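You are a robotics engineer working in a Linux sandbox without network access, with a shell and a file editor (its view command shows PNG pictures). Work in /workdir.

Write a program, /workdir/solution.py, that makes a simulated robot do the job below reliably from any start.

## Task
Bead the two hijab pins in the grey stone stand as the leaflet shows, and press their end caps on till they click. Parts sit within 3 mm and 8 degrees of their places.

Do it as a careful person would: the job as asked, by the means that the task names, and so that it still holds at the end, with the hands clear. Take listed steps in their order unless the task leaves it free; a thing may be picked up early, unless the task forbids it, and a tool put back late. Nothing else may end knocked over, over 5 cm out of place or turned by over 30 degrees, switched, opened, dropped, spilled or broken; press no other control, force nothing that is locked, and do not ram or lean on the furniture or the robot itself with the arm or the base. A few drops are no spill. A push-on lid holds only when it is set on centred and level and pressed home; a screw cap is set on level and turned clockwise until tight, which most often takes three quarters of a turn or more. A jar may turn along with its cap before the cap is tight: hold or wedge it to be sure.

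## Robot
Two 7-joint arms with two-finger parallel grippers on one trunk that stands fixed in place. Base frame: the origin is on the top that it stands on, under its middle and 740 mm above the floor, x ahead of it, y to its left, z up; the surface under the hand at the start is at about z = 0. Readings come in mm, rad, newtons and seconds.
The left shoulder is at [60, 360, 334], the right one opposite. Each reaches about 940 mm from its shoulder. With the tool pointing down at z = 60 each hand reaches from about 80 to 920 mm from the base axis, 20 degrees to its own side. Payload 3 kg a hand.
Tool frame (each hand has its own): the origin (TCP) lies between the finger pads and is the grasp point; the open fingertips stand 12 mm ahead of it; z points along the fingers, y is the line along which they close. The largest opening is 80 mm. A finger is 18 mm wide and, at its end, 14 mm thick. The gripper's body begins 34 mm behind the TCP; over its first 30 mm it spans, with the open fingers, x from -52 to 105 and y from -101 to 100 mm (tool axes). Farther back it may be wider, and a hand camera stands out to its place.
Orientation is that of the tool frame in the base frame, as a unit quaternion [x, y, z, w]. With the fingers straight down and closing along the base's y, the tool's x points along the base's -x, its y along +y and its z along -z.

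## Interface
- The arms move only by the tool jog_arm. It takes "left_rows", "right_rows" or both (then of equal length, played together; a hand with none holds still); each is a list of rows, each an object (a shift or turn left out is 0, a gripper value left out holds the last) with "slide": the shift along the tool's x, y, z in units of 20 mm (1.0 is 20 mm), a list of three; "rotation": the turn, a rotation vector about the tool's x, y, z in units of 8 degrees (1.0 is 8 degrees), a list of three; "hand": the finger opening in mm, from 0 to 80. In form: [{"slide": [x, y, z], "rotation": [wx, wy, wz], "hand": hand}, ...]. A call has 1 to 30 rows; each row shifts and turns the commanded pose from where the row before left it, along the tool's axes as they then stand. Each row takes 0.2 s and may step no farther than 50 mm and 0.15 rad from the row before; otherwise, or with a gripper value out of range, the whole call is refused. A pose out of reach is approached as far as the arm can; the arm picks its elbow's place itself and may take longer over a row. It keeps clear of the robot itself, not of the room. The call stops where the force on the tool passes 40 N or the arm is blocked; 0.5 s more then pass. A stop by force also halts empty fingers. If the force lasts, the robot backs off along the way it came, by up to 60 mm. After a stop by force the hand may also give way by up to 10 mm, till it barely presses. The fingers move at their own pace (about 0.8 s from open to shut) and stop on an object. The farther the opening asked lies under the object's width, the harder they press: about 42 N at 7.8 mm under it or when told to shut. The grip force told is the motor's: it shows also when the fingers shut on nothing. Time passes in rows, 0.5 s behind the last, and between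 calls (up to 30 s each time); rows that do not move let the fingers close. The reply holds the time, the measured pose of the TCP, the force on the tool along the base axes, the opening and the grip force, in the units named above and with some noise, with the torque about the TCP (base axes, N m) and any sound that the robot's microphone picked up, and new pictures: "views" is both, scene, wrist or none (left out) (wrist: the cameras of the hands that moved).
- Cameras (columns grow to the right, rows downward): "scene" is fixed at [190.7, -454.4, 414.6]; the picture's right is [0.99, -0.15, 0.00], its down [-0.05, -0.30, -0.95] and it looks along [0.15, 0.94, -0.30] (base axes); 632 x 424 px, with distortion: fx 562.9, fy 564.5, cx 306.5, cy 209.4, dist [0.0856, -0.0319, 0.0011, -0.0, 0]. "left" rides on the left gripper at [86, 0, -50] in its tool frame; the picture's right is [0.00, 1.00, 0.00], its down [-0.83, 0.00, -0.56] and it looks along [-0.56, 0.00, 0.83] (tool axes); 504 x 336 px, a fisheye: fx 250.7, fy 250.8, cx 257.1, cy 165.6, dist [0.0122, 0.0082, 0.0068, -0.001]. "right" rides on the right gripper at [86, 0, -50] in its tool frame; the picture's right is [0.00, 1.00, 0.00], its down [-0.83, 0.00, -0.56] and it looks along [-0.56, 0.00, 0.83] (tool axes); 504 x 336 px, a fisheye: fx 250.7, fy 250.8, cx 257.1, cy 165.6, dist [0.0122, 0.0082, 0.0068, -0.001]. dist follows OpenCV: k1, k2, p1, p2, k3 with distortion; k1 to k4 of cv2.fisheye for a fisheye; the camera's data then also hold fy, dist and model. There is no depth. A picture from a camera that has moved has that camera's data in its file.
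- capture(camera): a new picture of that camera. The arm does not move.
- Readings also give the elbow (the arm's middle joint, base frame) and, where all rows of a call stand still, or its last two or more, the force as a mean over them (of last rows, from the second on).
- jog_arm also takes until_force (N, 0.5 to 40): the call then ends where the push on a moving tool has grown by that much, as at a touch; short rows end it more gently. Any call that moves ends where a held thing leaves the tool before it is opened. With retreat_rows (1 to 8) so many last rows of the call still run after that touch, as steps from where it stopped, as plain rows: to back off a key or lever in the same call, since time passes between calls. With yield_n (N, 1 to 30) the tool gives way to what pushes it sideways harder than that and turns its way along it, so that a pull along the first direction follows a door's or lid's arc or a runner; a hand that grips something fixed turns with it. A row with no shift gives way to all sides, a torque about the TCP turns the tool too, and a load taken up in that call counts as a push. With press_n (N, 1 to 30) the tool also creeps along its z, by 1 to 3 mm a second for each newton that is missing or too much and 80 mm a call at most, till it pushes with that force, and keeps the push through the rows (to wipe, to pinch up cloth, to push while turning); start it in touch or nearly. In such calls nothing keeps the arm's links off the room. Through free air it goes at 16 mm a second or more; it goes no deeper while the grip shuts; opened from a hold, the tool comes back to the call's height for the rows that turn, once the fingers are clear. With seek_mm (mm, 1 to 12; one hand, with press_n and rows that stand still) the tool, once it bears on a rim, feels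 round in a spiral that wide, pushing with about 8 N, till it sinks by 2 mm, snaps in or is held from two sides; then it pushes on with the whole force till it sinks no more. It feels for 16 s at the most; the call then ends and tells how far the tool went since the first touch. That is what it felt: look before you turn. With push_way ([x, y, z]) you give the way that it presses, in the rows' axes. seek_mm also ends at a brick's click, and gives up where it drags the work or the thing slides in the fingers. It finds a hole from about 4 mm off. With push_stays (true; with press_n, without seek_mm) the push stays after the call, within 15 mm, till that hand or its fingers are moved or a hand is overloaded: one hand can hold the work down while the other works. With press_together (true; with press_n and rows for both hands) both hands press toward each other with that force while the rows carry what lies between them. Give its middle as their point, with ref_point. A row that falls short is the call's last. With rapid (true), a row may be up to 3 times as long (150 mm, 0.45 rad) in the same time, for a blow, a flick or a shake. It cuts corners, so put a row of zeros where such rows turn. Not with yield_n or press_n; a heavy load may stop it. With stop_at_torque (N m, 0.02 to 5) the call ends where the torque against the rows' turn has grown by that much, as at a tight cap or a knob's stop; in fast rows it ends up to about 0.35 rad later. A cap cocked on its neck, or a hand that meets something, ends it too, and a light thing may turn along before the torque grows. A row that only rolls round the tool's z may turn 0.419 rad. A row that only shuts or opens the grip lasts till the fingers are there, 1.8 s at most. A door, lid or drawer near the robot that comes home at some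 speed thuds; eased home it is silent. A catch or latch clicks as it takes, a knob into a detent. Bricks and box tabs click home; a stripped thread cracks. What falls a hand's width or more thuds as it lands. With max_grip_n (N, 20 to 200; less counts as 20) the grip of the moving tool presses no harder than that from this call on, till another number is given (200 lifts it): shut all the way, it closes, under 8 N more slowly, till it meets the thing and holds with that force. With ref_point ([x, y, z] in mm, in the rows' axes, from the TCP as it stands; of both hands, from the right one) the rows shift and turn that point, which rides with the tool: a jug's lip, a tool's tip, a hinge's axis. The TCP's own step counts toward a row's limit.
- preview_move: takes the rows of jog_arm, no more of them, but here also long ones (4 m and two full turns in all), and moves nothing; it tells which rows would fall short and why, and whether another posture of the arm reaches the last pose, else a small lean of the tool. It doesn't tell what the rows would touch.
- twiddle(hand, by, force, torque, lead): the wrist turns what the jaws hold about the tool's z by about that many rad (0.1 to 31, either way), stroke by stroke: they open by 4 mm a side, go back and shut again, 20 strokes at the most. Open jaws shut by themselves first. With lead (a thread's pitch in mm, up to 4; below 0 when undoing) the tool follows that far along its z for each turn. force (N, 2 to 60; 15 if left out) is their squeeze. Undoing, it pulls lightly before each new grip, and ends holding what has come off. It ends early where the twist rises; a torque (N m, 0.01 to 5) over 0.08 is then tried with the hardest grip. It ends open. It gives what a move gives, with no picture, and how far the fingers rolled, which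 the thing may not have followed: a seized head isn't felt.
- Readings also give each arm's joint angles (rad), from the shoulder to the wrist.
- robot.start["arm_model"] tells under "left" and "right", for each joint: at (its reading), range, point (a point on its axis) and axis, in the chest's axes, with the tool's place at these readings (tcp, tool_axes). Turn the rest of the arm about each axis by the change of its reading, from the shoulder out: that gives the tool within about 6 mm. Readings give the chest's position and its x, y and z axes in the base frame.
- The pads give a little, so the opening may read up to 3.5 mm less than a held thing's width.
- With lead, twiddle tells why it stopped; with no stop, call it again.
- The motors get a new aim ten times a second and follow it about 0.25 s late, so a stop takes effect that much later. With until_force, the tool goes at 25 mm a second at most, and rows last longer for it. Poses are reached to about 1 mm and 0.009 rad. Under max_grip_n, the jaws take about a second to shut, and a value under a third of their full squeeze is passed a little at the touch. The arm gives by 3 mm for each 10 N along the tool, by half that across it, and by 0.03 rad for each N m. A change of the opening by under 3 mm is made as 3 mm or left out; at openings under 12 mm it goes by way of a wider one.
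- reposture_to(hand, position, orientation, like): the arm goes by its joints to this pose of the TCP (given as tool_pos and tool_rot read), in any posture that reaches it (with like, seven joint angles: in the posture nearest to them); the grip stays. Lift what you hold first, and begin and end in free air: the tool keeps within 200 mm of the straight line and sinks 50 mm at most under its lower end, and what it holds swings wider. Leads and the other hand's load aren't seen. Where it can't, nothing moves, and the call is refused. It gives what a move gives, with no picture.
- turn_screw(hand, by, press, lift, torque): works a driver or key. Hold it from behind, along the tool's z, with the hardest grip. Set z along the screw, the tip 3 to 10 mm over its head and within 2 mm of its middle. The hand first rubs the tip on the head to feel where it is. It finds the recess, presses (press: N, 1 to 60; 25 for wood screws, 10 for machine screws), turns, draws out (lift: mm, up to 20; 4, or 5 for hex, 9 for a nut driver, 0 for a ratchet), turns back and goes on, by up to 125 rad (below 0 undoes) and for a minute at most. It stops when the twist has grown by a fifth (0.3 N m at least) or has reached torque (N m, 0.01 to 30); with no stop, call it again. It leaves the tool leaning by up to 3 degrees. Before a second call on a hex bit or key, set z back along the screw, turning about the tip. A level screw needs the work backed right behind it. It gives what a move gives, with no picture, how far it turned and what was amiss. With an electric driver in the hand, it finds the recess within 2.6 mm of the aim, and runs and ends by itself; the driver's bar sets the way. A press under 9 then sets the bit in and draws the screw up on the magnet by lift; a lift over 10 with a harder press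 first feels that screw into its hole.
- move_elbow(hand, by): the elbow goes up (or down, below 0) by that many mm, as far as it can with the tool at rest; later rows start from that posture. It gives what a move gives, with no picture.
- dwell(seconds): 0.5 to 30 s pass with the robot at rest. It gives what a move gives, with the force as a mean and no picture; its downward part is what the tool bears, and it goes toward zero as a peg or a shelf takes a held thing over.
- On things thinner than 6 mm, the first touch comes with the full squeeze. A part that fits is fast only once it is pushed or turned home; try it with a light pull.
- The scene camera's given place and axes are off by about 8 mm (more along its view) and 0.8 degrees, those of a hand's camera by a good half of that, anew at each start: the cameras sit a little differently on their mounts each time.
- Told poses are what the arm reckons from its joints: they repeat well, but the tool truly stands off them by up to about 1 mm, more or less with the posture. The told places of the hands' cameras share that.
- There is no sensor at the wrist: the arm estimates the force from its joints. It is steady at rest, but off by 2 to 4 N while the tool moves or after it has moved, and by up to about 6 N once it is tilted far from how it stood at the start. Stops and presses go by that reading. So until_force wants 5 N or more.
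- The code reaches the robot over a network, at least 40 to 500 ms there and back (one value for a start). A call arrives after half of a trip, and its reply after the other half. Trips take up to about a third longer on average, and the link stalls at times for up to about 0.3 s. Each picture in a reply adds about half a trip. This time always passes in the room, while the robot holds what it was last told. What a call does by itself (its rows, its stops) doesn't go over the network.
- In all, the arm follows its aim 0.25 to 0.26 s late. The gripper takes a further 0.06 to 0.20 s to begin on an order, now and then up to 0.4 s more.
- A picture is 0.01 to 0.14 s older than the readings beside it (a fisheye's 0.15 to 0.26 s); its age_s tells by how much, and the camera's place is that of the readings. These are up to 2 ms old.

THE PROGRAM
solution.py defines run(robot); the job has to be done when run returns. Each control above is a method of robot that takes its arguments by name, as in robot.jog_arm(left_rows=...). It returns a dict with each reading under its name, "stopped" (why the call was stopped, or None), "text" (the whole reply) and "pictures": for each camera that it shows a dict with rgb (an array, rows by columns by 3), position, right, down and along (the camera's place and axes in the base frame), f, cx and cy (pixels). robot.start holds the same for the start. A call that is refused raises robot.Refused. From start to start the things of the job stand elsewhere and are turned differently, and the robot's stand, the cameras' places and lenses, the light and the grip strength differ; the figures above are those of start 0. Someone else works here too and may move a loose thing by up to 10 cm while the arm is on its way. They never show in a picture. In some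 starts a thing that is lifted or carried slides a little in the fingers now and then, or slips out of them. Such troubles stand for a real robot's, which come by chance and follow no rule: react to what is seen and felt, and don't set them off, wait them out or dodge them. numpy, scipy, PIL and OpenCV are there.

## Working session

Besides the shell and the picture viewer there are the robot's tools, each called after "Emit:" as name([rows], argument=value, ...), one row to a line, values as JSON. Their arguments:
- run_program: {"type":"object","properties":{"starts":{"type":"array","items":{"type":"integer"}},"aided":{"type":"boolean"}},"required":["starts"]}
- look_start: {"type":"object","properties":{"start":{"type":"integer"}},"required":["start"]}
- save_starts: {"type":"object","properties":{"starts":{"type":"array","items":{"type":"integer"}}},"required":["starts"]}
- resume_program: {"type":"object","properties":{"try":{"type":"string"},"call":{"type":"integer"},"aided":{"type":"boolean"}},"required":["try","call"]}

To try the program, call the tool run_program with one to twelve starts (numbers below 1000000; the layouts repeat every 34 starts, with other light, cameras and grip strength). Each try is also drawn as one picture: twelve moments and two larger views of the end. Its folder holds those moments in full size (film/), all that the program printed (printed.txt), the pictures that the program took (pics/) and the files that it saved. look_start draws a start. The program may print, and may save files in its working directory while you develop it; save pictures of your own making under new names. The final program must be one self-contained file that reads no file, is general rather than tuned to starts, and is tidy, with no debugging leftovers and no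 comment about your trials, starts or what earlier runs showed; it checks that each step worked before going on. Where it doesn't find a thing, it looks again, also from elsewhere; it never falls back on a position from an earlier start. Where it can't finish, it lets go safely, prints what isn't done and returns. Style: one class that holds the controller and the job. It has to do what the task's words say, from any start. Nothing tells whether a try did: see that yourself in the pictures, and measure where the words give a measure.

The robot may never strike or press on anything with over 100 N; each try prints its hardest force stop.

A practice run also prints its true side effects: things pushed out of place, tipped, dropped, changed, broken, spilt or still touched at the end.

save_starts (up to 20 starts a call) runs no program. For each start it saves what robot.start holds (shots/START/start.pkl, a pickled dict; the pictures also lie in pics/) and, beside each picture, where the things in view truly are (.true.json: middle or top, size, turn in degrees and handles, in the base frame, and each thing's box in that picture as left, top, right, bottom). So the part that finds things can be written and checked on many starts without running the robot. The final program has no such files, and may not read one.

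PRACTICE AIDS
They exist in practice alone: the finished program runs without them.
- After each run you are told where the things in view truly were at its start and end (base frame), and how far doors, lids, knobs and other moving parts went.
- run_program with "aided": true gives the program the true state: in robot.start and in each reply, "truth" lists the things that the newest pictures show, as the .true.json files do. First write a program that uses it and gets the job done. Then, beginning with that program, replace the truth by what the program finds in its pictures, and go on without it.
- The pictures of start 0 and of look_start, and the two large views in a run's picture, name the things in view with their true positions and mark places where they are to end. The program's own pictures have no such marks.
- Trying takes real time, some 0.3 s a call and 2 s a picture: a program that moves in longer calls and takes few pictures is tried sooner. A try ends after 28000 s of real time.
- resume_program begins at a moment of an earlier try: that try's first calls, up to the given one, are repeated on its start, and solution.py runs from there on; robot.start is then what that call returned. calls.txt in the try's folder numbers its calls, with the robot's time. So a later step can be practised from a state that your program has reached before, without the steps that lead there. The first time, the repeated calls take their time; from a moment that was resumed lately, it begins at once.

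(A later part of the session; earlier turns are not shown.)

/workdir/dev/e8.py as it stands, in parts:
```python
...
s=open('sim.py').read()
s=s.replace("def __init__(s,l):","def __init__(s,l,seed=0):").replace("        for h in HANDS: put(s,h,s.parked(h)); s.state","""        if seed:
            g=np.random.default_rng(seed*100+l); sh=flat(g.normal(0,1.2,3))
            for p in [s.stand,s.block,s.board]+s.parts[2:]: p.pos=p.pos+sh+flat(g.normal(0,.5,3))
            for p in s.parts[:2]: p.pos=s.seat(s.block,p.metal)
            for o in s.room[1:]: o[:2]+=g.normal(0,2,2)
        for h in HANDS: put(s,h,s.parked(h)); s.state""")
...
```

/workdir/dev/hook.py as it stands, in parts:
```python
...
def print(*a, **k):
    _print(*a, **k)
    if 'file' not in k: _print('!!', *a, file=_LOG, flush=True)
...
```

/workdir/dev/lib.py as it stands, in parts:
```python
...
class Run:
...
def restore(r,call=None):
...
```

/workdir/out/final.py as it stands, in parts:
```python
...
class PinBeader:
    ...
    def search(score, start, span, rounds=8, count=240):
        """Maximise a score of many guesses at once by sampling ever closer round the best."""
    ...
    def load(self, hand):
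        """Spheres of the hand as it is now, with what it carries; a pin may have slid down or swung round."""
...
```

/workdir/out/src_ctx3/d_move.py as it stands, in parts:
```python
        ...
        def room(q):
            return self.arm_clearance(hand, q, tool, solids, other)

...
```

```bash
cd /workdir; cat > dev/pingrasp.py <<'E'
import glob,re,numpy as np
np.set_printoptions(precision=1,suppress=True,linewidth=200)
rows=[]
for f in sorted(glob.glob('/workdir/runs/0[123]*/log.txt')):
    L=open(f).read().split('\n')
    for i,l in enumerate(L):
        if 'measure_seat block' in l and i+1<len(L) and '> grasp' in L[i+1]:
            m=re.search(r'-> \[(.*?)\].*TRUE \[(.*?)\]',l)
            if not m: continue
            me=np.array(m[1].split(),float); tr=np.array(m[2].split(','),float)
            S=[]
            for k in L[i+2:i+16]:
                if not k.startswith('    .'): break
                q=re.search(r'jog \w \[(.*?)\] F \[(.*?)\] g (\S+)',k)
                if q: S.append((np.array(q[1].split(),float),np.array(q[2].split(','),float),float(q[3])))
            j=next((j for j,s in enumerate(S) if s[2]<5),None)
            if j is None or j+1>=len(S): continue
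            pl=re.search(r'<(\w t\S+ h\S+)',L[i+1])[1]
            rows.append((f.split('/')[3],L[i+1].split('<')[1][:6],pl,(tr-me)[:2],S[j][0]-S[j-1][0],S[j][1]-S[j-1][1],S[j][2],S[j+1][1]))
print(len(rows))
for r in sorted(rows,key=lambda r:-np.linalg.norm(r[5]))[:25]: print(*r)
print('lift force'); 
for r in sorted(rows,key=lambda r:r[7][2])[:6]: print(*r)
d=np.array([r[5] for r in rows]); print(np.percentile(np.linalg.norm(d,axis=1),[25,50,75,90,95]),np.percentile(d[:,2],[5,25,50,75,90,95]))
e=np.array([np.linalg.norm(r[3]) for r in rows]); print(np.percentile(e,[25,50,75,90,95,100]))
E
python dev/pingrasp.py; ls runs/036_start200 runs/036_start200/film | head -40
```

```text
120
036_start200 silver r t25 h230 [0.3 1.5] [0.  1.4 1.7] [-2.   1.2  8.7] 2.6 [ 0.4  0.6 -3.2]
036_start201 silver r t25 h240 [ 1.  -1.1] [ 0.  0. -1.] [-2.2  1.6  0.1] 2.4 [-2.2  1.  -1.8]
034_start198 gold p r t15 h180 [-0.7 -1.1] [ 0.   0.1 -0.5] [-0.5 -0.6 -2.2] 2.2 [-0.3 -0.7 -2.1]
031_start20 silver r t25 h250 [-0.  -1.1] [ 1.1  0.5 -0.1] [-2.1  0.1 -0.9] 2.2 [ 0.  -0.1 -0.2]
034_start176 gold p r t25 h30 [ 2.3 -1.3] [ 0.  -0.1  0. ] [-0.8  1.8 -0.9] 2.3 [ 0.4 -0.6  0.4]
034_start175 gold p r t25 h340 [-0.6  0.7] [1.  0.9 0.1] [ 1.2  0.2 -1.7] 2.2 [ 2.7  0.8 -3.4]
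036_start197 gold p r t25 h10 [ 0.2 -0.1] [ 0.1 -0.2  0. ] [ 0.8 -1.2  1. ] 2.2 [-0.4 -1.1 -0.3]
031_start12 gold p r t25 h10 [ 1.6 -0.4] [0.  0.  0.9] [ 0.1 -1.4  1. ] 2.3 [0.8 1.8 0.1]
035_start190 silver r t25 h230 [ 0.9 -0.3] [ 0.  -0.2 -0.2] [ 0.5  0.2 -1.5] 2.0 [ 1.9 -1.5  0. ]
034_start184 silver r t25 h230 [-0.1 -0.1] [ 0.3 -0.3 -0.1] [-0.4  0.2 -1.5] 2.2 [ 1.6 -0.3  0.4]
034_start192 silver r t15 h220 [ 1.  -0.5] [ 0.2 -0.1  0. ] [-0.3 -1.4 -0.5] 2.4 [ 0.3  0.1 -0.1]
032_start158 silver l t35 h140 [ 0.9 -0.5] [-0.1  0.   0. ] [-0.9  1.   0.1] 2.2 [-2.5  0.2 -3. ]
032_start136 silver l t35 h150 [-0.1 -0.1] [0.1 0.  0.5] [ 1.3  0.3 -0.1] 2.3 [0.4 1.9 0.3]
034_start198 silver r t25 h230 [-0.8  0. ] [-0.1 -0.1 -0.2] [ 0.4 -0.9 -0.8] 2.2 [-1.  -0.7 -3.1]
034_start192 gold p r t15 h110 [1.  0.2] [0.1 0.1 0.1] [1.1 0.1 0. ] 2.4 [0.7 0.  1.8]
033_start171 gold p r t25 h310 [-0.9 -0.4] [-0.2 -0.2  0. ] [-0.9 -0.6  0.2] 2.3 [-0.1 -0.7 -1.7]
036_start207 gold p r t35 h10 [-0.6  0.6] [-0.1  0.3  0.1] [-0.4  0.9  0.4] 2.2 [-0.7 -0.2 -0.8]
035_start187 gold p r t25 h340 [0.8 0.5] [0.1 0.3 0.2] [0.2 1.  0.1] 2.4 [ 0.7  0.4 -2.4]
031_start1 gold p r t25 h310 [-0.   0.5] [-0.2  0.1 -0.1] [ 0.6  0.3 -0.7] 2.2 [1.2 2.4 0.9]
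036_start200 gold p r t25 h330 [0.  0.8] [0.  0.1 0.1] [ 0.8  0.2 -0.5] 2.4 [-1.1  0.2 -0.9]
036_start202 gold p r t25 h20 [ 0.9 -0.6] [ 0.2 -0.2 -0.1] [ 0.2 -0.9  0.1] 2.3 [ 1.2 -0.5  1.5]
036_start194 silver r t25 h270 [1.3 1.2] [ 0.2 -0.2  0.6] [ 0.5  0.7 -0.1] 2.2 [-1.1  0.4 -1.3]
034_start174 silver r t-15 h160 [-1.1 -0.6] [ 0.1 -0.1  0.1] [-0.5 -0.3 -0.6] 2.2 [-1.6  2.2 -0.6]
035_start191 gold p r t25 h30 [1.9 0.3] [ 0.6  0.7 -0.1] [-0.7 -0.1 -0.4] 2.2 [-1.2  0.4 -1.3]
035_start186 gold p r t25 h10 [ 1.2 -0.6] [0.1 0.  0.2] [ 0.7  0.  -0.4] 2.2 [-0.3  0.9 -0.6]
lift force
033_start172 gold p r t25 h350 [-0.6  0.7] [-0.1  0.1  0. ] [ 0.1  0.5 -0.2] 2.2 [ 1.9 -1.1 -3.6]
033_start172 silver r t25 h240 [0.  0.6] [-0.1  0.1  0.1] [ 0.3  0.3 -0.2] 2.2 [-0.3 -2.9 -3.6]
032_start143 silver l t25 h150 [-0.8 -1.1] [-0.1  0.  -0.1] [0.2 0.4 0. ] 2.3 [ 1.9  1.8 -3.5]
034_start175 silver r t0 h0 [-0.6  0.6] [-0.1  0.3  0. ] [ 0.2  0.7 -0.2] 2.2 [ 5.4 -0.5 -3.5]
034_start175 gold p r t25 h340 [-0.6  0.7] [1.  0.9 0.1] [ 1.2  0.2 -1.7] 2.2 [ 2.7  0.8 -3.4]
036_start200 silver r t25 h230 [0.3 1.5] [0.  1.4 1.7] [-2.   1.2  8.7] 2.6 [ 0.4  0.6 -3.2]
[0.2 0.4 0.7 1.3 1.8] [-0.8 -0.2  0.   0.1  0.2  0.3]
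[  0.7   1.    1.4   2.  151.6 152.8]
runs/036_start200:
calls.txt
film
film.png
log.pkl
log.txt
pics
printed.txt
solution.py

runs/036_start200/film:
00_0s.png
01_21s.png
02_72s.png
03_96s.png
04_123s.png
05_154s.png
06_191s.png
07_238s.png
08_303s.png
09_391s.png
10_490s.png
11_603s.png
```

```bash
cd /workdir; grep -v '^    \.' runs/036_start207/log.txt | grep -n -i 'silver cap\|!!' | cut -c1-200 | head -40
```

```text
15:[35]   survey -> None <gold pin [248.6 189.5  50. ] > <silver pin [296.1 183.   50. ] > <green bead [278.4  73.3   5. ] > <blue bead [395.4 203.8  10. ] > <white bead [448.   66.3   5. ] > <pink be
135:[413 536s] > fit_part <silver cap [337.5 463.1   7.2] >
136:[413 536s] > pick <silver cap [337.5 463.1   7.2] > <l t35 h90 c0.8 p[337. 463.   7.] y0>
139:[424]   inspect <silver cap [335.5 463.6   7.2] > -> True  TRUE [336.0, 463.0, 7.0] tilt 0
140:[424 552s] > grasp <silver cap [335.5 463.6   7.2] > <l t35 h90 c0.8 p[337. 463.   7.] y0> [335.53 463.61   7.2 ]
142:!! Setback: the silver cap slipped from the fingers.
143:[430 560s] > fit_part <silver cap None >
144:[430 560s] > hunt <silver cap None >
148:[443 576s] > relay <silver cap [ 56.6 448.4   7.2] > (<r t25 h190 c0.5 p[269. 334.  98.] y0> <l t35 h200 c0.5 p[269. 334.  98.] y0> <r t35 h180 c0.5 p[269. 334.  98.] y0> <r t15 h200 c0.8 p[269. 3
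149:!! Setback: no hand can get at the silver cap.
150:[443 576s] > fit_part <silver cap [ 56.6 448.4   7.2] >
151:[443 576s] > relay <silver cap [ 56.6 448.4   7.2] > (<l t35 h180 c0.4 p[269. 334.  98.] y0> <r t25 h190 c0.5 p[269. 334.  98.] y0> <r t35 h180 c0.5 p[269. 334.  98.] y0> <r t15 h200 c0.8 p[269. 3
152:!! Setback: no hand can get at the silver cap.
153:[443 576s] > fit_part <silver cap [ 56.6 448.4   7.2] >
154:[443 576s] > relay <silver cap [ 56.6 448.4   7.2] > (<l t35 h180 c0.4 p[269. 334.  98.] y0> <r t25 h190 c0.5 p[269. 334.  98.] y0> <r t35 h180 c0.5 p[269. 334.  98.] y0> <r t15 h200 c0.8 p[269. 3
155:!! Setback: no hand can get at the silver cap.
156:[443 576s] > fit_part <silver cap [ 56.6 448.4   7.2] >
157:[443 576s] > relay <silver cap [ 56.6 448.4   7.2] > (<l t35 h180 c0.4 p[269. 334.  98.] y0> <r t25 h190 c0.5 p[269. 334.  98.] y0> <r t35 h180 c0.5 p[269. 334.  98.] y0> <r t15 h200 c0.8 p[269. 3
158:!! Setback: no hand can get at the silver cap.
159:[443 576s] > fit_part <silver cap [ 56.6 448.4   7.2] >
160:[443 576s] > relay <silver cap [ 56.6 448.4   7.2] > (<l t35 h180 c0.4 p[269. 334.  98.] y0> <r t25 h190 c0.5 p[269. 334.  98.] y0> <r t35 h180 c0.5 p[269. 334.  98.] y0> <r t15 h200 c0.8 p[269. 3
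161:!! Setback: no hand can get at the silver cap.
162:[443 576s] > fit_part <silver cap [ 56.6 448.4   7.2] >
163:[443 576s] > relay <silver cap [ 56.6 448.4   7.2] > (<l t35 h180 c0.4 p[269. 334.  98.] y0> <r t25 h190 c0.5 p[269. 334.  98.] y0> <r t35 h180 c0.5 p[269. 334.  98.] y0> <r t15 h200 c0.8 p[269. 3
164:!! Setback: no hand can get at the silver cap.
165:[443 576s] > fit_part <silver cap [ 56.6 448.4   7.2] >
166:[443 576s] > relay <silver cap [ 56.6 448.4   7.2] > (<l t35 h180 c0.4 p[269. 334.  98.] y0> <r t25 h190 c0.5 p[269. 334.  98.] y0> <r t35 h180 c0.5 p[269. 334.  98.] y0> <r t15 h200 c0.8 p[269. 3
167:!! Setback: no hand can get at the silver cap.
168:[443 576s] > fit_part <silver cap [ 56.6 448.4   7.2] >
169:[443 576s] > relay <silver cap [ 56.6 448.4   7.2] > (<l t35 h180 c0.4 p[269. 334.  98.] y0> <r t25 h190 c0.5 p[269. 334.  98.] y0> <r t35 h180 c0.5 p[269. 334.  98.] y0> <r t15 h200 c0.8 p[269. 3
170:!! Setback: no hand can get at the silver cap.
171:[443 576s] > fit_part <silver cap [ 56.6 448.4   7.2] >
172:[443 576s] > relay <silver cap [ 56.6 448.4   7.2] > (<l t35 h180 c0.4 p[269. 334.  98.] y0> <r t25 h190 c0.5 p[269. 334.  98.] y0> <r t35 h180 c0.5 p[269. 334.  98.] y0> <r t15 h200 c0.8 p[269. 3
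173:!! Setback: no hand can get at the silver cap.
174:[443 576s] > fit_part <silver cap [ 56.6 448.4   7.2] >
175:[443 576s] > relay <silver cap [ 56.6 448.4   7.2] > (<l t35 h180 c0.4 p[269. 334.  98.] y0> <r t25 h190 c0.5 p[269. 334.  98.] y0> <r t35 h180 c0.5 p[269. 334.  98.] y0> <r t15 h200 c0.8 p[269. 3
176:!! Setback: no hand can get at the silver cap.
177:[443 576s] > fit_part <silver cap [ 56.6 448.4   7.2] >
178:[443 576s] > relay <silver cap [ 56.6 448.4   7.2] > (<l t35 h180 c0.4 p[269. 334.  98.] y0> <r t25 h190 c0.5 p[269. 334.  98.] y0> <r t35 h180 c0.5 p[269. 334.  98.] y0> <r t15 h200 c0.8 p[269. 3
179:!! Setback: no hand can get at the silver cap.
```

```bash
cd /workdir; awk '/^\[413 536s\] > fit_part/,/^\[443 576s\] > relay/' runs/036_start207/log.txt | cut -c1-330 | head -50; cd dev; cat > /tmp/t207.py <<'E'
from lib import *
r=Run('036_start207')
for i,p in enumerate(r.pics):
    if p[3]>=420:
        print(i,p[0],p[3],[ (t['name'],t['centre'],t['tilt']) for t in p[2] if t['name']=='end cap'])
E
OMP_NUM_THREADS=1 PYTHONPATH=. python /tmp/t207.py; grep -n -i 'floor\|cap' ../runs/036_start207/printed.txt | tail -5; ls ../runs/036_start207/film
```

```text
[413 536s] > fit_part <silver cap [337.5 463.1   7.2] >
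[413 536s] > pick <silver cap [337.5 463.1   7.2] > <l t35 h90 c0.8 p[337. 463.   7.] y0>
[413 536s] > tune left
[413 536s] > hover <l t35 h90 c0.8 p[337. 463.   7.] y0>
    .414 rep r [341.9 129.3 279.7] F [-1.0, 2.3, 0.3] g 23.8 
    .415 rep r [ 330.  -170.1  360.1] F [0.3, 2.3, 0.3] g 23.8 
    .416 rep l [382.4 386.1 336.2] F [1.2, -0.6, 2.4] g 23.8 
    .417 rep l [334.6 350.7 168.3] F [2.8, -2.2, 3.7] g 23.8 
    .418 rep l [336.9 463.2  58. ] F [2.9, -0.9, 2.9] g 23.8 
    .419 jog l [358.4 443.   58. ] F [4.0, -0.6, 1.7] g 23.8 
    .422 jog l [314.6 443.1  58.9] F [3.7, -2.4, 1.5] g 23.8 
[424]   inspect <silver cap [335.5 463.6   7.2] > -> True  TRUE [336.0, 463.0, 7.0] tilt 0
[424 552s] > grasp <silver cap [335.5 463.6   7.2] > <l t35 h90 c0.8 p[337. 463.   7.] y0> [335.53 463.61   7.2 ]
    .425 jog l [335.2 463.9  58.7] F [1.1, -2.6, 2.6] g 23.8 
    .426 jog l [336.  464.4  30.7] F [2.8, -1.4, 3.1] g 23.8 
    .427 jog l [335.8 464.2  17.3] F [2.1, -1.0, 3.3] g 23.8 7
    .428 jog l [335.9 464.1  17.4] F [2.3, -0.9, 3.5] g 11.5 
    .429 jog l [335.6 463.6  59.4] F [2.7, -3.1, 2.3] g 11.5 
[429 558s] > hover <l t35 h170 c0.2 p[269. 334.  98.] y0>
    .430 rep l [334.4 463.6 106.3] F [2.8, -1.8, 1.0] g 0.0  stopped (left hand): the held thing left the tool; the commanded pose is now the measured one
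!! Setback: the silver cap slipped from the fingers.
[430 560s] > fit_part <silver cap None >
[430 560s] > hunt <silver cap None >
[430 560s] > hover <l t30 h135 c0.2 p[334. 464.   0.] y0>
    .431 jog l [334.4 463.6 106.2] F [2.7, -1.9, 1.0] g 24.1  heard: thud
    .432 rep l [353.6 430.7 152.6] F [2.1, -0.5, 0.6] g 24.1 
    .433 rep l [355.3 443.5 208.1] F [0.7, 0.9, 1.1] g 24.1 
[435 565s] > hover <l t40 h90 c0.7 p[334. 464.   0.] y0>
    .436 rep l [333.8 399.4 200.4] F [3.1, -1.7, 3.6] g 24.1 
[438 568s] > hover <l t5 h315 c0.5 p[334. 464.   0.] y0>
    .439 rep l [324.7 394.5 200.5] F [1.7, -1.0, 2.0] g 24.1 
    .440 rep l [343.7 395.2 201.7] F [-1.3, -1.6, 0.3] g 24.1 
    .441 rep l [376.3 422.2 201.8] F [-0.3, -1.9, 0.1] g 24.1 
[443 576s] > relay <silver cap [ 56.6 448.4   7.2] > (<r t25 h190 c0.5 p[269. 334.  98.] y0> <l t35 h200 c0.5 p[269. 334.  98.] y0> <r t35 h180 c0.5 p[269. 334.  98.] y0> <r t15 h200 c0.8 p[269. 334.  98.] y0>)
11:Setback: no hand can get at the silver cap.
12:Setback: no hand can get at the silver cap.
13:Setback: no hand can get at the silver cap.
14:Setback: no hand can get at the silver cap.
15:Not done: silver cap.
00_0s.png
01_24s.png
02_75s.png
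03_100s.png
04_124s.png
05_156s.png
06_207s.png
07_257s.png
08_320s.png
09_396s.png
10_515s.png
11_611s.pngTraceback (most recent call last):
  File "/tmp/t207.py", line 1, in <module>
    from lib import *
  File "/workdir/dev/lib.py", line 2, in <module>
    import final; from final import *
    ^^^^^^^^^^^^
  File "/workdir/out/final.py", line 9, in <module>
    import cv2
ModuleNotFoundError: No module named 'cv2'
```

View /workdir/runs/036_start207/film.png

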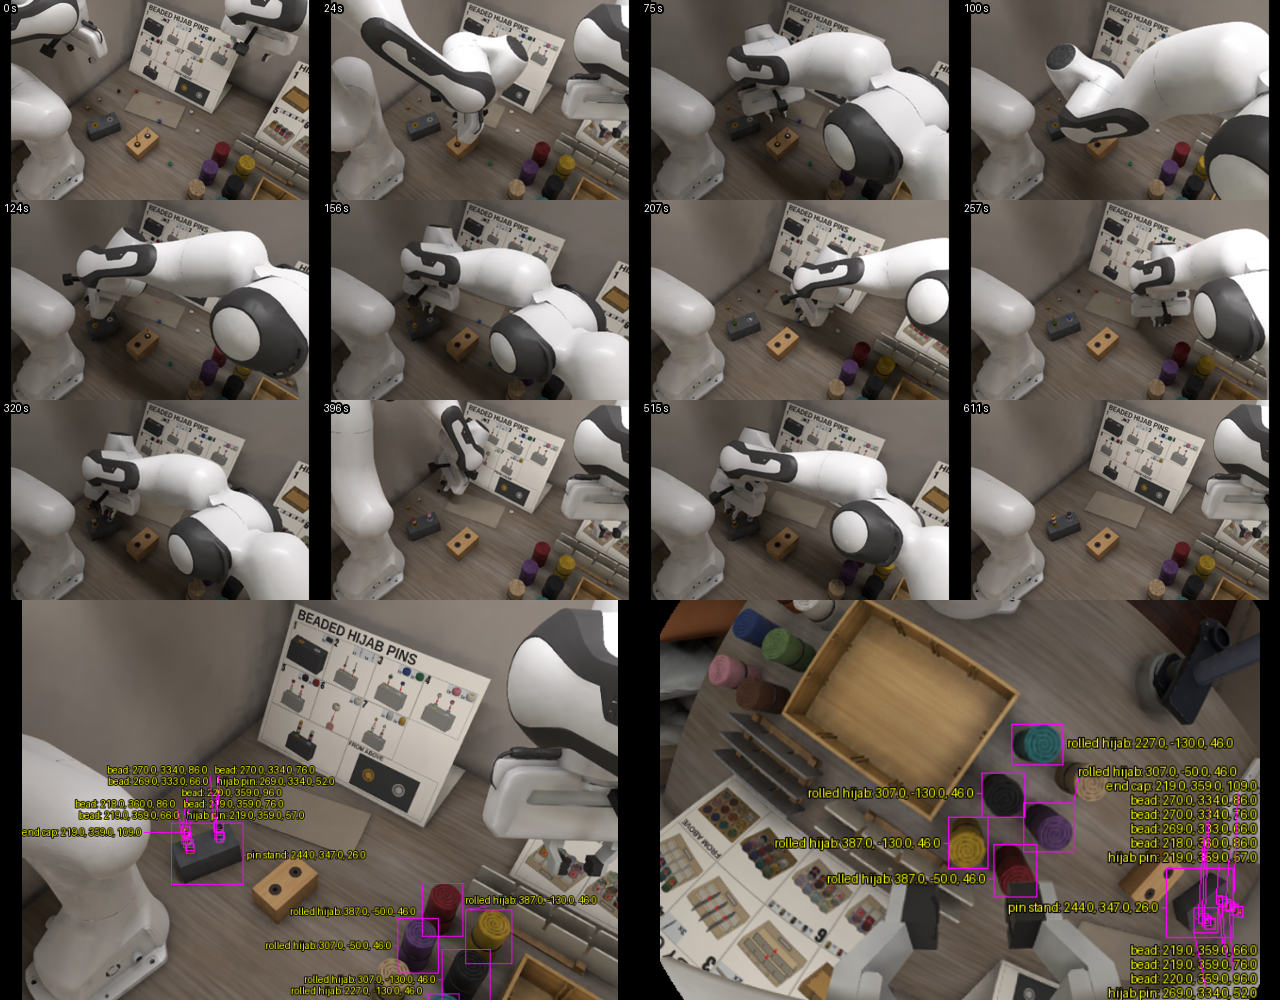

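```bash
cd /workdir/dev; cp /tmp/t207.py t207.py; OMP_NUM_THREADS=1 python t207.py; tail -12 ../runs/036_start207/calls.txt; cat >> t207.py <<'E'
b=restore(r); print(b.room[1][:3], 'table edge', b.room[1][1]-519)
E
OMP_NUM_THREADS=1 python t207.py | tail -1; cd ..; echo; grep -l 'slipped' runs/0*/log.txt | wc -l; for f in $(grep -l 'slipped' runs/0*/log.txt); do grep -B1 'slipped' $f | grep -v '^--' | paste - - | sed "s|^|$(echo $f | cut -d/ -f2) |" | sed 's/F \[.*\] g/g/; s/stopped.*!!/!!/' | cut -c1-160; done
```

```text
68 left 421 [('end cap', [219.0, 359.0, 109.0], 0), ('end cap', [336.0, 463.0, 7.0], 0)]
69 left 424 [('end cap', [219.0, 359.0, 109.0], 0), ('end cap', [336.0, 463.0, 7.0], 0)]
70 left 435 [('end cap', [219.0, 359.0, 109.0], 0), ('end cap', [191.0, 276.0, -733.0], 0)]
71 left 438 [('end cap', [219.0, 359.0, 109.0], 0), ('end cap', [191.0, 276.0, -733.0], 0)]
72 left 443 [('end cap', [219.0, 359.0, 109.0], 0), ('end cap', [191.0, 276.0, -733.0], 0)]
435 565.6 s capture
436 567.1 s reposture_to
437 568.3 s dwell
438 568.4 s capture
439 570.6 s reposture_to
440 572.5 s reposture_to
441 574.4 s reposture_to
442 575.6 s dwell
443 575.7 s capture
444 607.7 s reposture_to
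445 609.7 s reposture_to
446 610.6 s reposture_to
[ 400. 1047.    0.] table edge 528.0

16
020_start17     .376 rep r [336.  394.6 142.8] g 0.0  heard: thud !! Setback: the black bead slipped from the fingers.
021_start17     .422 rep l [348.5 389.5 114.3] g 0.0  heard: thud, thud !! Setback: the gold cap slipped from the fingers.
027_start17     .384 rep l [368.6 348.8 145.3] g 0.0  heard: thud !! Setback: the gold cap slipped from the fingers.
027_start23     .318 rep l [442.8 109.7  54. ] g 0.0  !! Setback: the black bead slipped from the fingers.
027_start25     .420 rep r [392.  208.1  59. ] g 0.0  !! Setback: the silver cap slipped from the fingers.
028_start19     .520 rep r [334.2 340.3 254.8] g 0.0  heard: thud !! Setback: the silver cap slipped from the fingers.
028_start19     .548 jog r [335.4 341.8  58.2] g 0.0  !! Setback: the silver cap slipped from the fingers.
028_start27     .125 rep r [474.2 379.5 227.4] g 0.0  heard: thud !! Setback: the green bead slipped from the fingers.
032_start143     .430 rep l [379.7 301.   90.2] g 0.0  !! Setback: the silver cap slipped from the fingers.
033_start170     .136 jog l [229.2 192.7 369.2] g 0.0 	!! Setback: the gold pin slipped from the fingers.
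033_start170     .294 jog l [373.2 562.  170.7] g 0.0 	!! Setback: the silver pin slipped from the fingers.
033_start171     .65 jog r [259.4 185.  208.6] g 0.0 	!! Setback: the gold pin slipped from the fingers.
033_start171     .290 jog r [331.1  73.1 217. ] g 0.0 	!! Setback: the silver pin slipped from the fingers.
033_start172     .66 jog r [239.6 319.3 180.5] g 0.0 	!! Setback: the gold pin slipped from the fingers.
033_start172     .160 rep r [455.3 149.3 242.2] g 0.0  heard: thud !! Setback: the gold pin slipped from the fingers.
033_start172     .357 jog r [325.9 196.9 171.6] g 0.0 	!! Setback: the silver pin slipped from the fingers.
033_start173     .62 jog r [248.6 189.7 178.5] g 0.0 	!! Setback: the gold pin slipped from the fingers.
033_start173     .124 jog r [296.1 184.2 215.6] g 0.0 	!! Setback: the silver pin slipped from the fingers.
034_start139     .93 jog r [294.6 183.8 145.4] g 0.0  !! Setback: the silver pin slipped from the fingers.
034_start139     .210 rep r [453.  197.1 208.9] g 0.0  heard: thud !! Setback: the white bead slipped from the fingers.
034_start158     .229 rep r [454.9 158.9  68.4] g 0.0  !! Setback: the green bead slipped from the fingers.
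035_start180     .370 jog r [207.9 353.1  57.3] g 0.0  !! Setback: the gold cap slipped from the fingers.
036_start207     .430 rep l [334.4 463.6 106.3] g 0.0  !! Setback: the silver cap slipped from the fingers.
```

```bash
cd /workdir/dev; cat > slips.py <<'E'
from lib import *
import re,os
for f in sorted(glob.glob('/workdir/runs/0[23]*/log.txt')):
    L=open(f).read().split('\n'); name=f.split('/')[3]
    if name.startswith('033'): continue
    for i,l in enumerate(L):
        if 'slipped' in l and '!!' in l:
            m=re.search(r'\.(\d+) \w+ \w \[(.*?)\]',L[i-1]); n=int(m[1]); p=np.array(m[2].split(),float)
            try: pics=pickle.load(open(f[:-3]+'pkl','rb'))[0]
            except Exception as e: print(name,'nopkl'); continue
            kind='end cap' if 'cap' in l else 'bead' if 'bead' in l else 'hijab pin'
            a=[q for q in pics if q[3]<n][-1][2]; out=[]
            for q in [q for q in pics if q[3]>n][:4:3]:
                out+=[(t['centre'],t['tilt'],round(float(np.linalg.norm(np.array(t['centre'][:2])-p[:2])))) for t in q[2] if t['name']==kind and not any(u['name']==kind and np.linalg.norm(np.array(u['centre'])-t['centre'])<3 for u in a)]
            print(name,n,l[16:30],p,out)
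E
OMP_NUM_THREADS=1 python slips.py
```

```text
020_start17 376 black bead sli [336.  394.6 142.8] [([311.0, 420.0, 7.0], 90, 36), ([311.0, 420.0, 7.0], 90, 36)]
021_start17 422 gold cap slipp [348.5 389.5 114.3] [([353.0, 371.0, 6.0], 90, 19), ([353.0, 371.0, 6.0], 90, 19)]
027_start17 384 gold cap slipp [368.6 348.8 145.3] [([359.0, 346.0, 7.0], 0, 10), ([359.0, 346.0, 7.0], 0, 10)]
027_start23 318 black bead sli [442.8 109.7  54. ] [([397.0, 107.0, 5.0], 180, 46), ([397.0, 107.0, 5.0], 180, 46)]
027_start25 420 silver cap sli [392.  208.1  59. ] []
028_start19 520 silver cap sli [334.2 340.3 254.8] [([335.0, 340.0, 7.0], 0, 1), ([335.0, 340.0, 7.0], 0, 1)]
028_start19 548 silver cap sli [335.4 341.8  58.2] []
028_start27 125 green bead sli [474.2 379.5 227.4] [([475.0, 391.0, 10.0], 0, 12), ([475.0, 391.0, 10.0], 0, 12)]
032_start143 430 silver cap sli [379.7 301.   90.2] []
034_start139 93 silver pin sli [294.6 183.8 145.4] []
034_start139 210 white bead sli [453.  197.1 208.9] [([461.0, 197.0, 10.0], 0, 8), ([461.0, 197.0, 10.0], 0, 8)]
034_start158 229 green bead sli [454.9 158.9  68.4] [([463.0, 142.0, 10.0], 0, 19), ([466.0, 212.0, 10.0], 0, 54)]
035_start180 370 gold cap slipp [207.9 353.1  57.3] [([209.0, 353.0, 7.0], 0, 1), ([209.0, 353.0, 7.0], 0, 1)]
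036_start207 430 silver cap sli [334.4 463.6 106.3] [([191.0, 276.0, -733.0], 0, 236)]
```

```bash
cd /workdir; cp solution.py out/sol_ctx8_start.py; cat > solution.py <<'E'
import numpy as np
from scipy.spatial.transform import Rotation
def run(robot):
    s=robot.start
    def show(t,r): print(t,r['right_tool_pos'],r['right_wrist_force'],r['right_ft_torque'],r['right_finger_gap'],r['stopped'])
    def truth():
        r=robot.capture(camera='right'); print('   ',[(t['name'],t['centre'],t['tilt']) for t in r['truth'] if t['name'] in('wooden block','hijab pin')])
    R=Rotation.from_quat(s['right_tool_rot']).as_matrix()
    def up(d,n=3,**k): return robot.jog_arm(right_rows=[{'slide':(np.array([0,0,d])@R/20/n).tolist()}]*n,**k)
    show('start',s); truth()
    show('dwell',robot.dwell(seconds=1))
    show('open',robot.jog_arm(right_rows=[{'hand':24}])); truth()
    show('shut',robot.jog_arm(right_rows=[{'hand':0}])); truth()
    for k in range(4):
        show('up',up(12)); truth()
E
sed -n 86,92p runs/036_start200/calls.txt
```

```text
86 132.6 s jog_arm
87 133.9 s jog_arm
88 135.6 s jog_arm
89 137.4 s jog_arm
90 139.5 s jog_arm
91 141.4 s reposture_to
92 143.3 s reposture_to
```

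Emit:
resume_program(try="036_start200", call=89, aided=true)

```text
start 200: the program ran to its end; ended at 150 s after 14 calls; force stops 0; side effects: silver pin is still touched; picture: runs/037_start200/film.png
truly, at the start (base frame, mm): pin stand middle [241.0, 264.0, 26.0], turned 26.0 degrees; hijab pin middle [259.0, 131.0, 55.0], turned -88.0 degrees; bead middle [454.0, 250.0, 10.0], turned -111.0 degrees; bead middle [349.0, 70.0, 5.0], turned -57.0 degrees; bead middle [359.0, 374.0, 10.0], turned 26.0 degrees; bead middle [387.0, 140.0, 5.0], turned -92.0 degrees; hijab pin middle [307.0, 132.0, 50.0], turned -88.0 degrees; bead middle [286.0, 49.0, 5.0], turned 88.0 degrees; bead middle [95.0, 225.0, 5.0], turned -150.0 degrees; bead middle [475.0, 122.0, 5.0], turned -37.0 degrees; end cap middle [293.0, 461.0, 7.0], turned -75.0 degrees; end cap middle [317.0, 410.0, 7.0], turned -55.0 degrees; leaflet middle [616.0, 213.0, 133.0], turned -91.0 degrees; rolled hijab middle [387.0, -50.0, 46.0], turned -115.0 degrees; bead board middle [408.0, 340.0, 3.0], turned -92.0 degrees; rolled hijab middle [387.0, -130.0, 46.0], turned 44.0 degrees
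truly, at the end (base frame, mm): pin stand middle [241.0, 264.0, 26.0], turned 26.0 degrees; hijab pin middle [215.0, 251.0, 57.0], turned 130.0 degrees; bead middle [454.0, 250.0, 10.0], turned -111.0 degrees; bead middle [349.0, 70.0, 5.0], turned -57.0 degrees; bead middle [359.0, 374.0, 10.0], turned 26.0 degrees; bead middle [387.0, 140.0, 5.0], turned -92.0 degrees; hijab pin middle [306.0, 130.0, 96.0], turned -63.0 degrees; bead middle [286.0, 49.0, 5.0], turned 88.0 degrees; bead middle [95.0, 225.0, 5.0], turned -150.0 degrees; bead middle [475.0, 122.0, 5.0], turned -37.0 degrees; end cap middle [293.0, 461.0, 7.0], turned -75.0 degrees; end cap middle [317.0, 410.0, 7.0], turned -55.0 degrees; wooden block middle [283.0, 130.0, 25.0], turned 1.0 degrees; rolled hijab middle [307.0, -50.0, 46.0], turned 178.0 degrees; rolled hijab middle [227.0, -50.0, 46.0], turned 111.0 degrees; rolled hijab middle [387.0, -50.0, 46.0], turned -115.0 degrees
start [307.1, 131.7, 79.5] [-1.6, 1.8, 10.0] [0.03, -0.08, 0.01] 2.6 None
    [('hijab pin', [215.0, 251.0, 57.0], 0), ('hijab pin', [308.0, 132.0, 52.0], 2), ('wooden block', [283.0, 130.0, 28.0], 3)]
dwell [306.9, 130.5, 77.9] [-1.6, 1.0, 6.3] [0.01, -0.08, 0.08] 2.4 None
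open [307.4, 130.7, 79.8] [0.4, -0.1, 0.8] [0.11, 0.06, 0.01] 24.5 None
    [('hijab pin', [215.0, 251.0, 57.0], 0), ('hijab pin', [306.0, 131.0, 50.0], 0), ('wooden block', [282.0, 130.0, 25.0], 0)]
shut [307.4, 130.7, 79.6] [0.5, -0.2, 0.6] [0.12, 0.11, -0.01] 2.4 None
    [('hijab pin', [215.0, 251.0, 57.0], 0), ('hijab pin', [307.0, 130.0, 50.0], 0), ('wooden block', [283.0, 130.0, 25.0], 0)]
up [307.2, 130.5, 89.4] [1.4, 0.3, -1.4] [0.03, 0.31, -0.15] 2.4 None
    [('hijab pin', [215.0, 251.0, 57.0], 0), ('hijab pin', [307.0, 130.0, 60.0], 0), ('wooden block', [283.0, 130.0, 25.0], 0)]
up [307.1, 130.1, 102.4] [0.0, 0.7, -1.2] [-0.15, 0.1, -0.16] 2.4 None
    [('hijab pin', [215.0, 251.0, 57.0], 0), ('hijab pin', [306.0, 130.0, 73.0], 0), ('wooden block', [283.0, 130.0, 25.0], 0)]
up [306.7, 130.5, 113.8] [-0.5, 0.2, -0.7] [-0.05, -0.02, -0.15] 2.4 None
    [('hijab pin', [215.0, 251.0, 57.0], 0), ('hijab pin', [306.0, 130.0, 84.0], 0), ('wooden block', [283.0, 130.0, 25.0], 0)]
up [306.9, 130.3, 125.7] [0.6, 0.6, -0.6] [0.02, 0.18, -0.18] 2.4 None
    [('hijab pin', [215.0, 251.0, 57.0], 0), ('hijab pin', [306.0, 130.0, 96.0], 0), ('wooden block', [283.0, 130.0, 25.0], 0)]
```

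```bash
cd /workdir; cat src/c_plan.py; cat dev/ed.py dev/mk.sh
```

```text
    # ------------------------------------------------------------------ kinematics

    @staticmethod
    def forward(hand, joints):
        """Tool position, tool rotation and link frames for one posture or many."""
        q = np.moveaxis(joints * SIGN[hand], -1, 0)
        swivel = turn("z", q[0])
        upper = swivel @ turn("y", q[1]) @ turn("z", q[2])
        lower = upper @ turn("y", q[3])
        roll = lower @ turn("z", q[4])
        bend = roll @ turn("y", q[5])
        elbow = SHOULDER[hand] + upper @ UPPER_ARM
        wrist = elbow + lower @ FOREARM
        shoulder = np.broadcast_to(SHOULDER[hand], elbow.shape)
        frames = [(shoulder, turn("z", 0 * q[0])), (shoulder, swivel), (shoulder, upper),
                  (elbow, lower), (wrist, roll), (wrist, bend)]
        return wrist + bend @ WRIST, bend @ turn("z", q[6]), frames

    @staticmethod
    def inverse(hand, pos, rot, count=90):
        """Elbow-up postures that reach a pose, swept over the last joint."""
        q7 = np.linspace(LOW[6], HIGH[6], count) * SIGN[hand][6]
        bend = rot @ turn("z", -q7)
        reach = pos - bend @ WRIST - SHOULDER[hand]
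        a, b = np.linalg.norm(UPPER_ARM), np.linalg.norm(FOREARM)
        found = []
        with np.errstate(invalid="ignore", divide="ignore"):
            q4 = (np.arccos(((reach ** 2).sum(1) - a * a - b * b) / (2 * a * b))
                  + np.arcsin(UPPER_ARM[0] / a) - np.arcsin(FOREARM[0] / b))
            span = turn("y", -q4) @ UPPER_ARM + FOREARM
            x, _, z = np.einsum("nij,ni->jn", bend, reach)
            for side in (1, -1):
                q6 = (np.arctan2(-x, z) + side * np.arccos(span[:, 2] / np.hypot(x, z)) + 1.5) % (2 * np.pi) - 1.5
                roll = bend @ turn("y", -q6)
                u, v, _ = np.einsum("nij,ni->jn", roll, reach)
                q5 = np.arctan2(-v / span[:, 0], u / span[:, 0])
                upper = roll @ turn("z", -q5) @ turn("y", -q4)
                for s in (1, -1):
                    found.append(np.stack([np.arctan2(s * upper[:, 1, 2], s * upper[:, 0, 2]),
                                           s * np.arccos(upper[:, 2, 2]),
                                           np.arctan2(s * upper[:, 2, 1], -s * upper[:, 2, 0]), q4, q5, q6, q7], -1))
            q = np.concatenate(found) * SIGN[hand]
            return q[np.all((q > LOW + 0.03) & (q < HIGH - 0.03), 1) & (abs(q[:, 2]) < 2) & (abs(q[:, 1]) < 1.6)]

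    def follow(self, hand, joints, shift, twist=0 * UP):
        """The postures through which the arm passes when it is jogged by a shift and a twist."""
        count = int(max(np.linalg.norm(shift) / 12, np.linalg.norm(twist) / 0.05)) + 1
        path = [joints]
        for _ in range(count):
            pos, rot, _ = self.forward(hand, path[-1] + 1e-4 * np.eye(8, 7, -1))
            jacobian = np.c_[(pos[1:] - pos[0]) / 1000, Rotation.from_matrix(rot[1:] @ rot[0].T).as_rotvec()].T / 1e-4
            path.append(path[-1] + np.linalg.pinv(jacobian) @ np.r_[shift / 1000, twist] / count)

    # ------------------------------------------------------------------ keeping clear

    @staticmethod
    def placed(spheres, pos, rot):
        centres = pos[..., None, :] + spheres[:, :3] @ np.swapaxes(rot, -1, -2)
        return np.concatenate([centres, np.broadcast_to(spheres[:, 3:], centres.shape[:-1] + (1,))], -1)

    @staticmethod
    def gripper(*gaps):
        finger = np.concatenate([FINGER + (0, gap / 2, 0, 0) for gap in gaps])
        return np.r_[PALM, finger, finger * (1, -1, 1, 1)]

    def body(self, hand, joints, tool):
        """Spheres of an arm, link by link, with those of the tool last."""
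        pos, rot, frames = self.forward(hand, joints)
        mirror = (1, SIGN[hand][0], 1, 1)
        links = [self.placed(link * mirror, *frame) for link, frame in zip(LINKS, frames)]
        return links + [self.placed(tool, pos, rot)]

    def obstacles(self, without=()):
        """Everything known to stand on the table, as solids."""
        out = list(self.room)
        if self.board is not None:
            half = np.array(self.board.size) * (0.5, 0.5, 1)
            out.append(solid(self.board.pos, half, turn("z", self.board.yaw), radius=1, weight=12))
        for box in (self.stand, self.block):
            if box is not None and not any(box is other for other in without):
                half = np.array(box.size) / 2
                out.append(solid(box.pos + half[2] * UP, half + 1, turn("z", box.yaw)))
        for part in self.parts:
            if part.pos is None or any(part is other for other in without):
                continue
            if part.kind == "pin":
                reach = (PIN_TIP[part.colour] - PIN_POINT) / 2
                middle = part.pos + part.axis * (reach + PIN_POINT)
                rot = np.c_[self.fan(part.axis, 4)[:2].T, part.axis]
                out.append(solid(middle, (0, 0, reach + 6), rot, radius=8))
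            else:
                out.append(solid(part.pos, (0, 0, 7), radius=9))
        return np.array(out)

    @staticmethod
    def clearance(spheres, solids):
        """Least weighted distance from each set of spheres to the solids."""
        least = np.full(spheres.shape[:-1], np.inf)
        for s in solids:
            d = abs((spheres[..., :3] - s[:3]) @ s[6:15].reshape(3, 3)) - s[3:6]
            beside = np.hypot(np.maximum(d[..., 0], 0), np.maximum(d[..., 1], 0)) - s[15]
            beside += np.minimum(np.maximum(d[..., 0], d[..., 1]), 0)
            distance = np.hypot(np.maximum(beside, 0), np.maximum(d[..., 2], 0))
            distance += np.minimum(np.maximum(beside, d[..., 2]), 0)
            least = np.minimum(least, (distance - spheres[..., 3]) * s[16])
        return least.min(-1)

    @staticmethod
    def apart(spheres, others):
        """Least distance from each set of spheres to some other spheres."""
        least = (cdist(spheres[..., :3].reshape(-1, 3), others[:, :3]) - others[:, 3]).min(1)
        return (least.reshape(spheres.shape[:-1]) - spheres[..., 3]).min(-1)

    def arm_clearance(self, hand, joints, tool, solids, other_joints):
        """For each posture, the room left to the solids, the arm's own links and the other arm."""
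        links = self.body(hand, joints, tool)
        other = np.concatenate(self.body(OTHER[hand], other_joints, PALM)[1:])
        front = np.concatenate([*links[4:-1], links[-1][:, tool[:, 3] > 0]], 1)
        own = [self.apart(a, b) - 16 for a, b in zip(front, np.concatenate(links[1:3], 1))]
        return np.min([self.clearance(np.concatenate(links[2:-1], 1), solids) - 6, self.clearance(links[-1], solids),
                       self.apart(np.concatenate([links[3], front], 1), KEEP_OUT), own,
                       self.apart(np.concatenate(links[2:], 1), other) - 14], 0)

    # ------------------------------------------------------------------ planning

    @staticmethod
    def strain(q):
        """How ill a posture suits fine work: near joint limits, twisted or stretched."""
        slack = np.minimum(q - LOW, HIGH - q) / (0.4, 0.4, 0.4, 0.15, 0.4, 0.4, 0.3)
        return ((np.maximum(1 - slack, 0) ** 2).sum(-1) + 0.15 * (abs(q[..., 2]) + abs(q[..., 4]))
                + 1.5 * np.maximum(1.1 - q[..., 3], 0))

    def parked(self, hand):
        pos, heading, tilt = PARK[hand]
        q = self.inverse(hand, np.array(pos), stance(heading, tilt))
        return q[self.strain(q).argmin()]

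    @staticmethod
    def within_limits(path):
        return np.all((path > LOW + 0.015) & (path < HIGH - 0.015))

    def hand_room(self, tool, tcps, rots, solids):
        """The room left round the hand at each of its poses."""
        spheres = self.placed(tool, tcps, rots)
        return np.minimum(self.clearance(spheres, solids), self.apart(spheres[..., tool[:, 3] > 0, :], KEEP_OUT))

    def approach(self, hand, point, tilt, hold, rise, gaps=(OPEN,), without=(), headings=range(0, 360, 10),
                 slant=False, leeway=0):
        """The best stance for bringing the tool's point hold onto a point, or None.

        The hand comes down from rise mm above or, with slant, along its fingers. It may use up leeway mm
        of the margins that are built into the obstacles.
        """
        solids, tool = self.obstacles(without), self.gripper(*gaps)
        other = self.parked(OTHER[hand])
        headings = np.array([heading for heading in headings if not any(
            hand == b.hand and abs(tilt - b.tilt) < 5 and abs((heading - b.heading + 180) % 360 - 180) < 25
            and np.linalg.norm(point - b.point) < 15 for b in self.barred)], float)
        rots = stance(headings, tilt)
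        tcps = point - rots @ hold
        room = self.hand_room(tool, tcps, rots, solids) + leeway
        options = []
        for k in np.nonzero(room > 0)[0]:
            q = self.inverse(hand, tcps[k], rots[k])
            cost = self.strain(q) + 0.04 * abs(q - self.joints(hand)).sum(1) + 2 * max(1 - room[k] / 20, 0) ** 2
            options += [(c, k, posture) for c, posture in zip(cost, q)]
        options.sort(key=lambda option: option[0])
        best = None
        for first in range(0, len(options), 60):
            batch = options[first:first + 60]
            free = self.arm_clearance(hand, np.array([option[2] for option in batch]), PALM, solids, other) + leeway
            for (cost, k, q), space in zip(batch, free):
                if space <= 0 or (best and cost + max(1 - space / 25, 0) ** 2 >= best.cost):
                    continue
                way = -rots[k][:, 2] if slant else UP
                path = self.follow(hand, q, rise * way)
                space = self.arm_clearance(hand, path, PALM, solids, other).min() + leeway
                cost += max(1 - space / 25, 0) ** 2 + self.strain(path).max() - self.strain(q)
                smooth = abs(np.diff(path, axis=0)).max() < 0.15 and self.within_limits(path)
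                lane = self.hand_room(tool, np.linspace(tcps[k], tcps[k] + rise * way, 5), rots[k], solids) + leeway
                if space > 0 and smooth and lane.min() > 0 and (best is None or cost < best.cost):
                    best = SimpleNamespace(hand=hand, heading=headings[k], tilt=tilt, rot=rots[k], hold=hold,
                                           point=point, tcp=tcps[k], way=way, rise=rise, below=q, above=path[-1],
                                           gaps=gaps, leeway=leeway, cost=cost)
            if best and best.cost < batch[-1][0]:
                break
        return best

    def snug_approach(self, *arguments, **options):
        """An approach with the usual margins or else, at a higher cost, a tight one."""
        plan = self.approach(*arguments, **options)
        if plan is None and (plan := self.approach(*arguments, headings=range(0, 360, 5), leeway=3, **options)):
            plan.cost += 3
        return plan

    @staticmethod
    def pinch(tilt, depth, by_the_edge=False):
        """Where between the pads a point lies that is depth above the fingers' lowest corner."""
        sin, cos = abs(np.sin(np.radians(tilt))), np.cos(np.radians(tilt))
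        x = min(abs(tilt) / 5.5, 6)
        if by_the_edge:
            x = min(x, max(9 - (depth - 1.6 * cos) / (sin + 1e-9), 0))
        return np.array([-x * np.sign(tilt), 0, 12 - (depth - (9 - x) * sin) / cos])

A,B,C,D,K,F,H=['/workdir/'+p for p in 'src/a_head.py src/b_see.py src/c_plan.py src/d_move.py src/e_know.py src/f_job.py dev/hook.py'.split()]
def sub(p,a,b,n=1):
    s=open(p).read(); assert a in s,(p,a); open(p,'w').write(s.replace(a,b) if n==0 else s.replace(a,b,n))
def method(p,name,new):
    import re
    s=open(p).read(); m=re.search(r'(    @staticmethod\n)?    def '+name+r'\(',s); assert m,name
    e=re.search(r'\n\n(    def |    @|    # --|\ndef )|\Z',s[m.end():]); j=m.end()+e.start()
    open(p,'w').write(s[:m.start()]+new.strip('\n')+(s[j:] if j<len(s) else '\n') if new.strip() else s[:m.start()]+s[j+2:])
cd /workdir; cat src/*.py > out/final.py; if [ "$1" = final ]; then cp out/final.py solution.py; else cat out/final.py dev/hook.py > solution.py; echo "$1" >> solution.py; fi; python3 -m py_compile solution.py && wc -l solution.py
```

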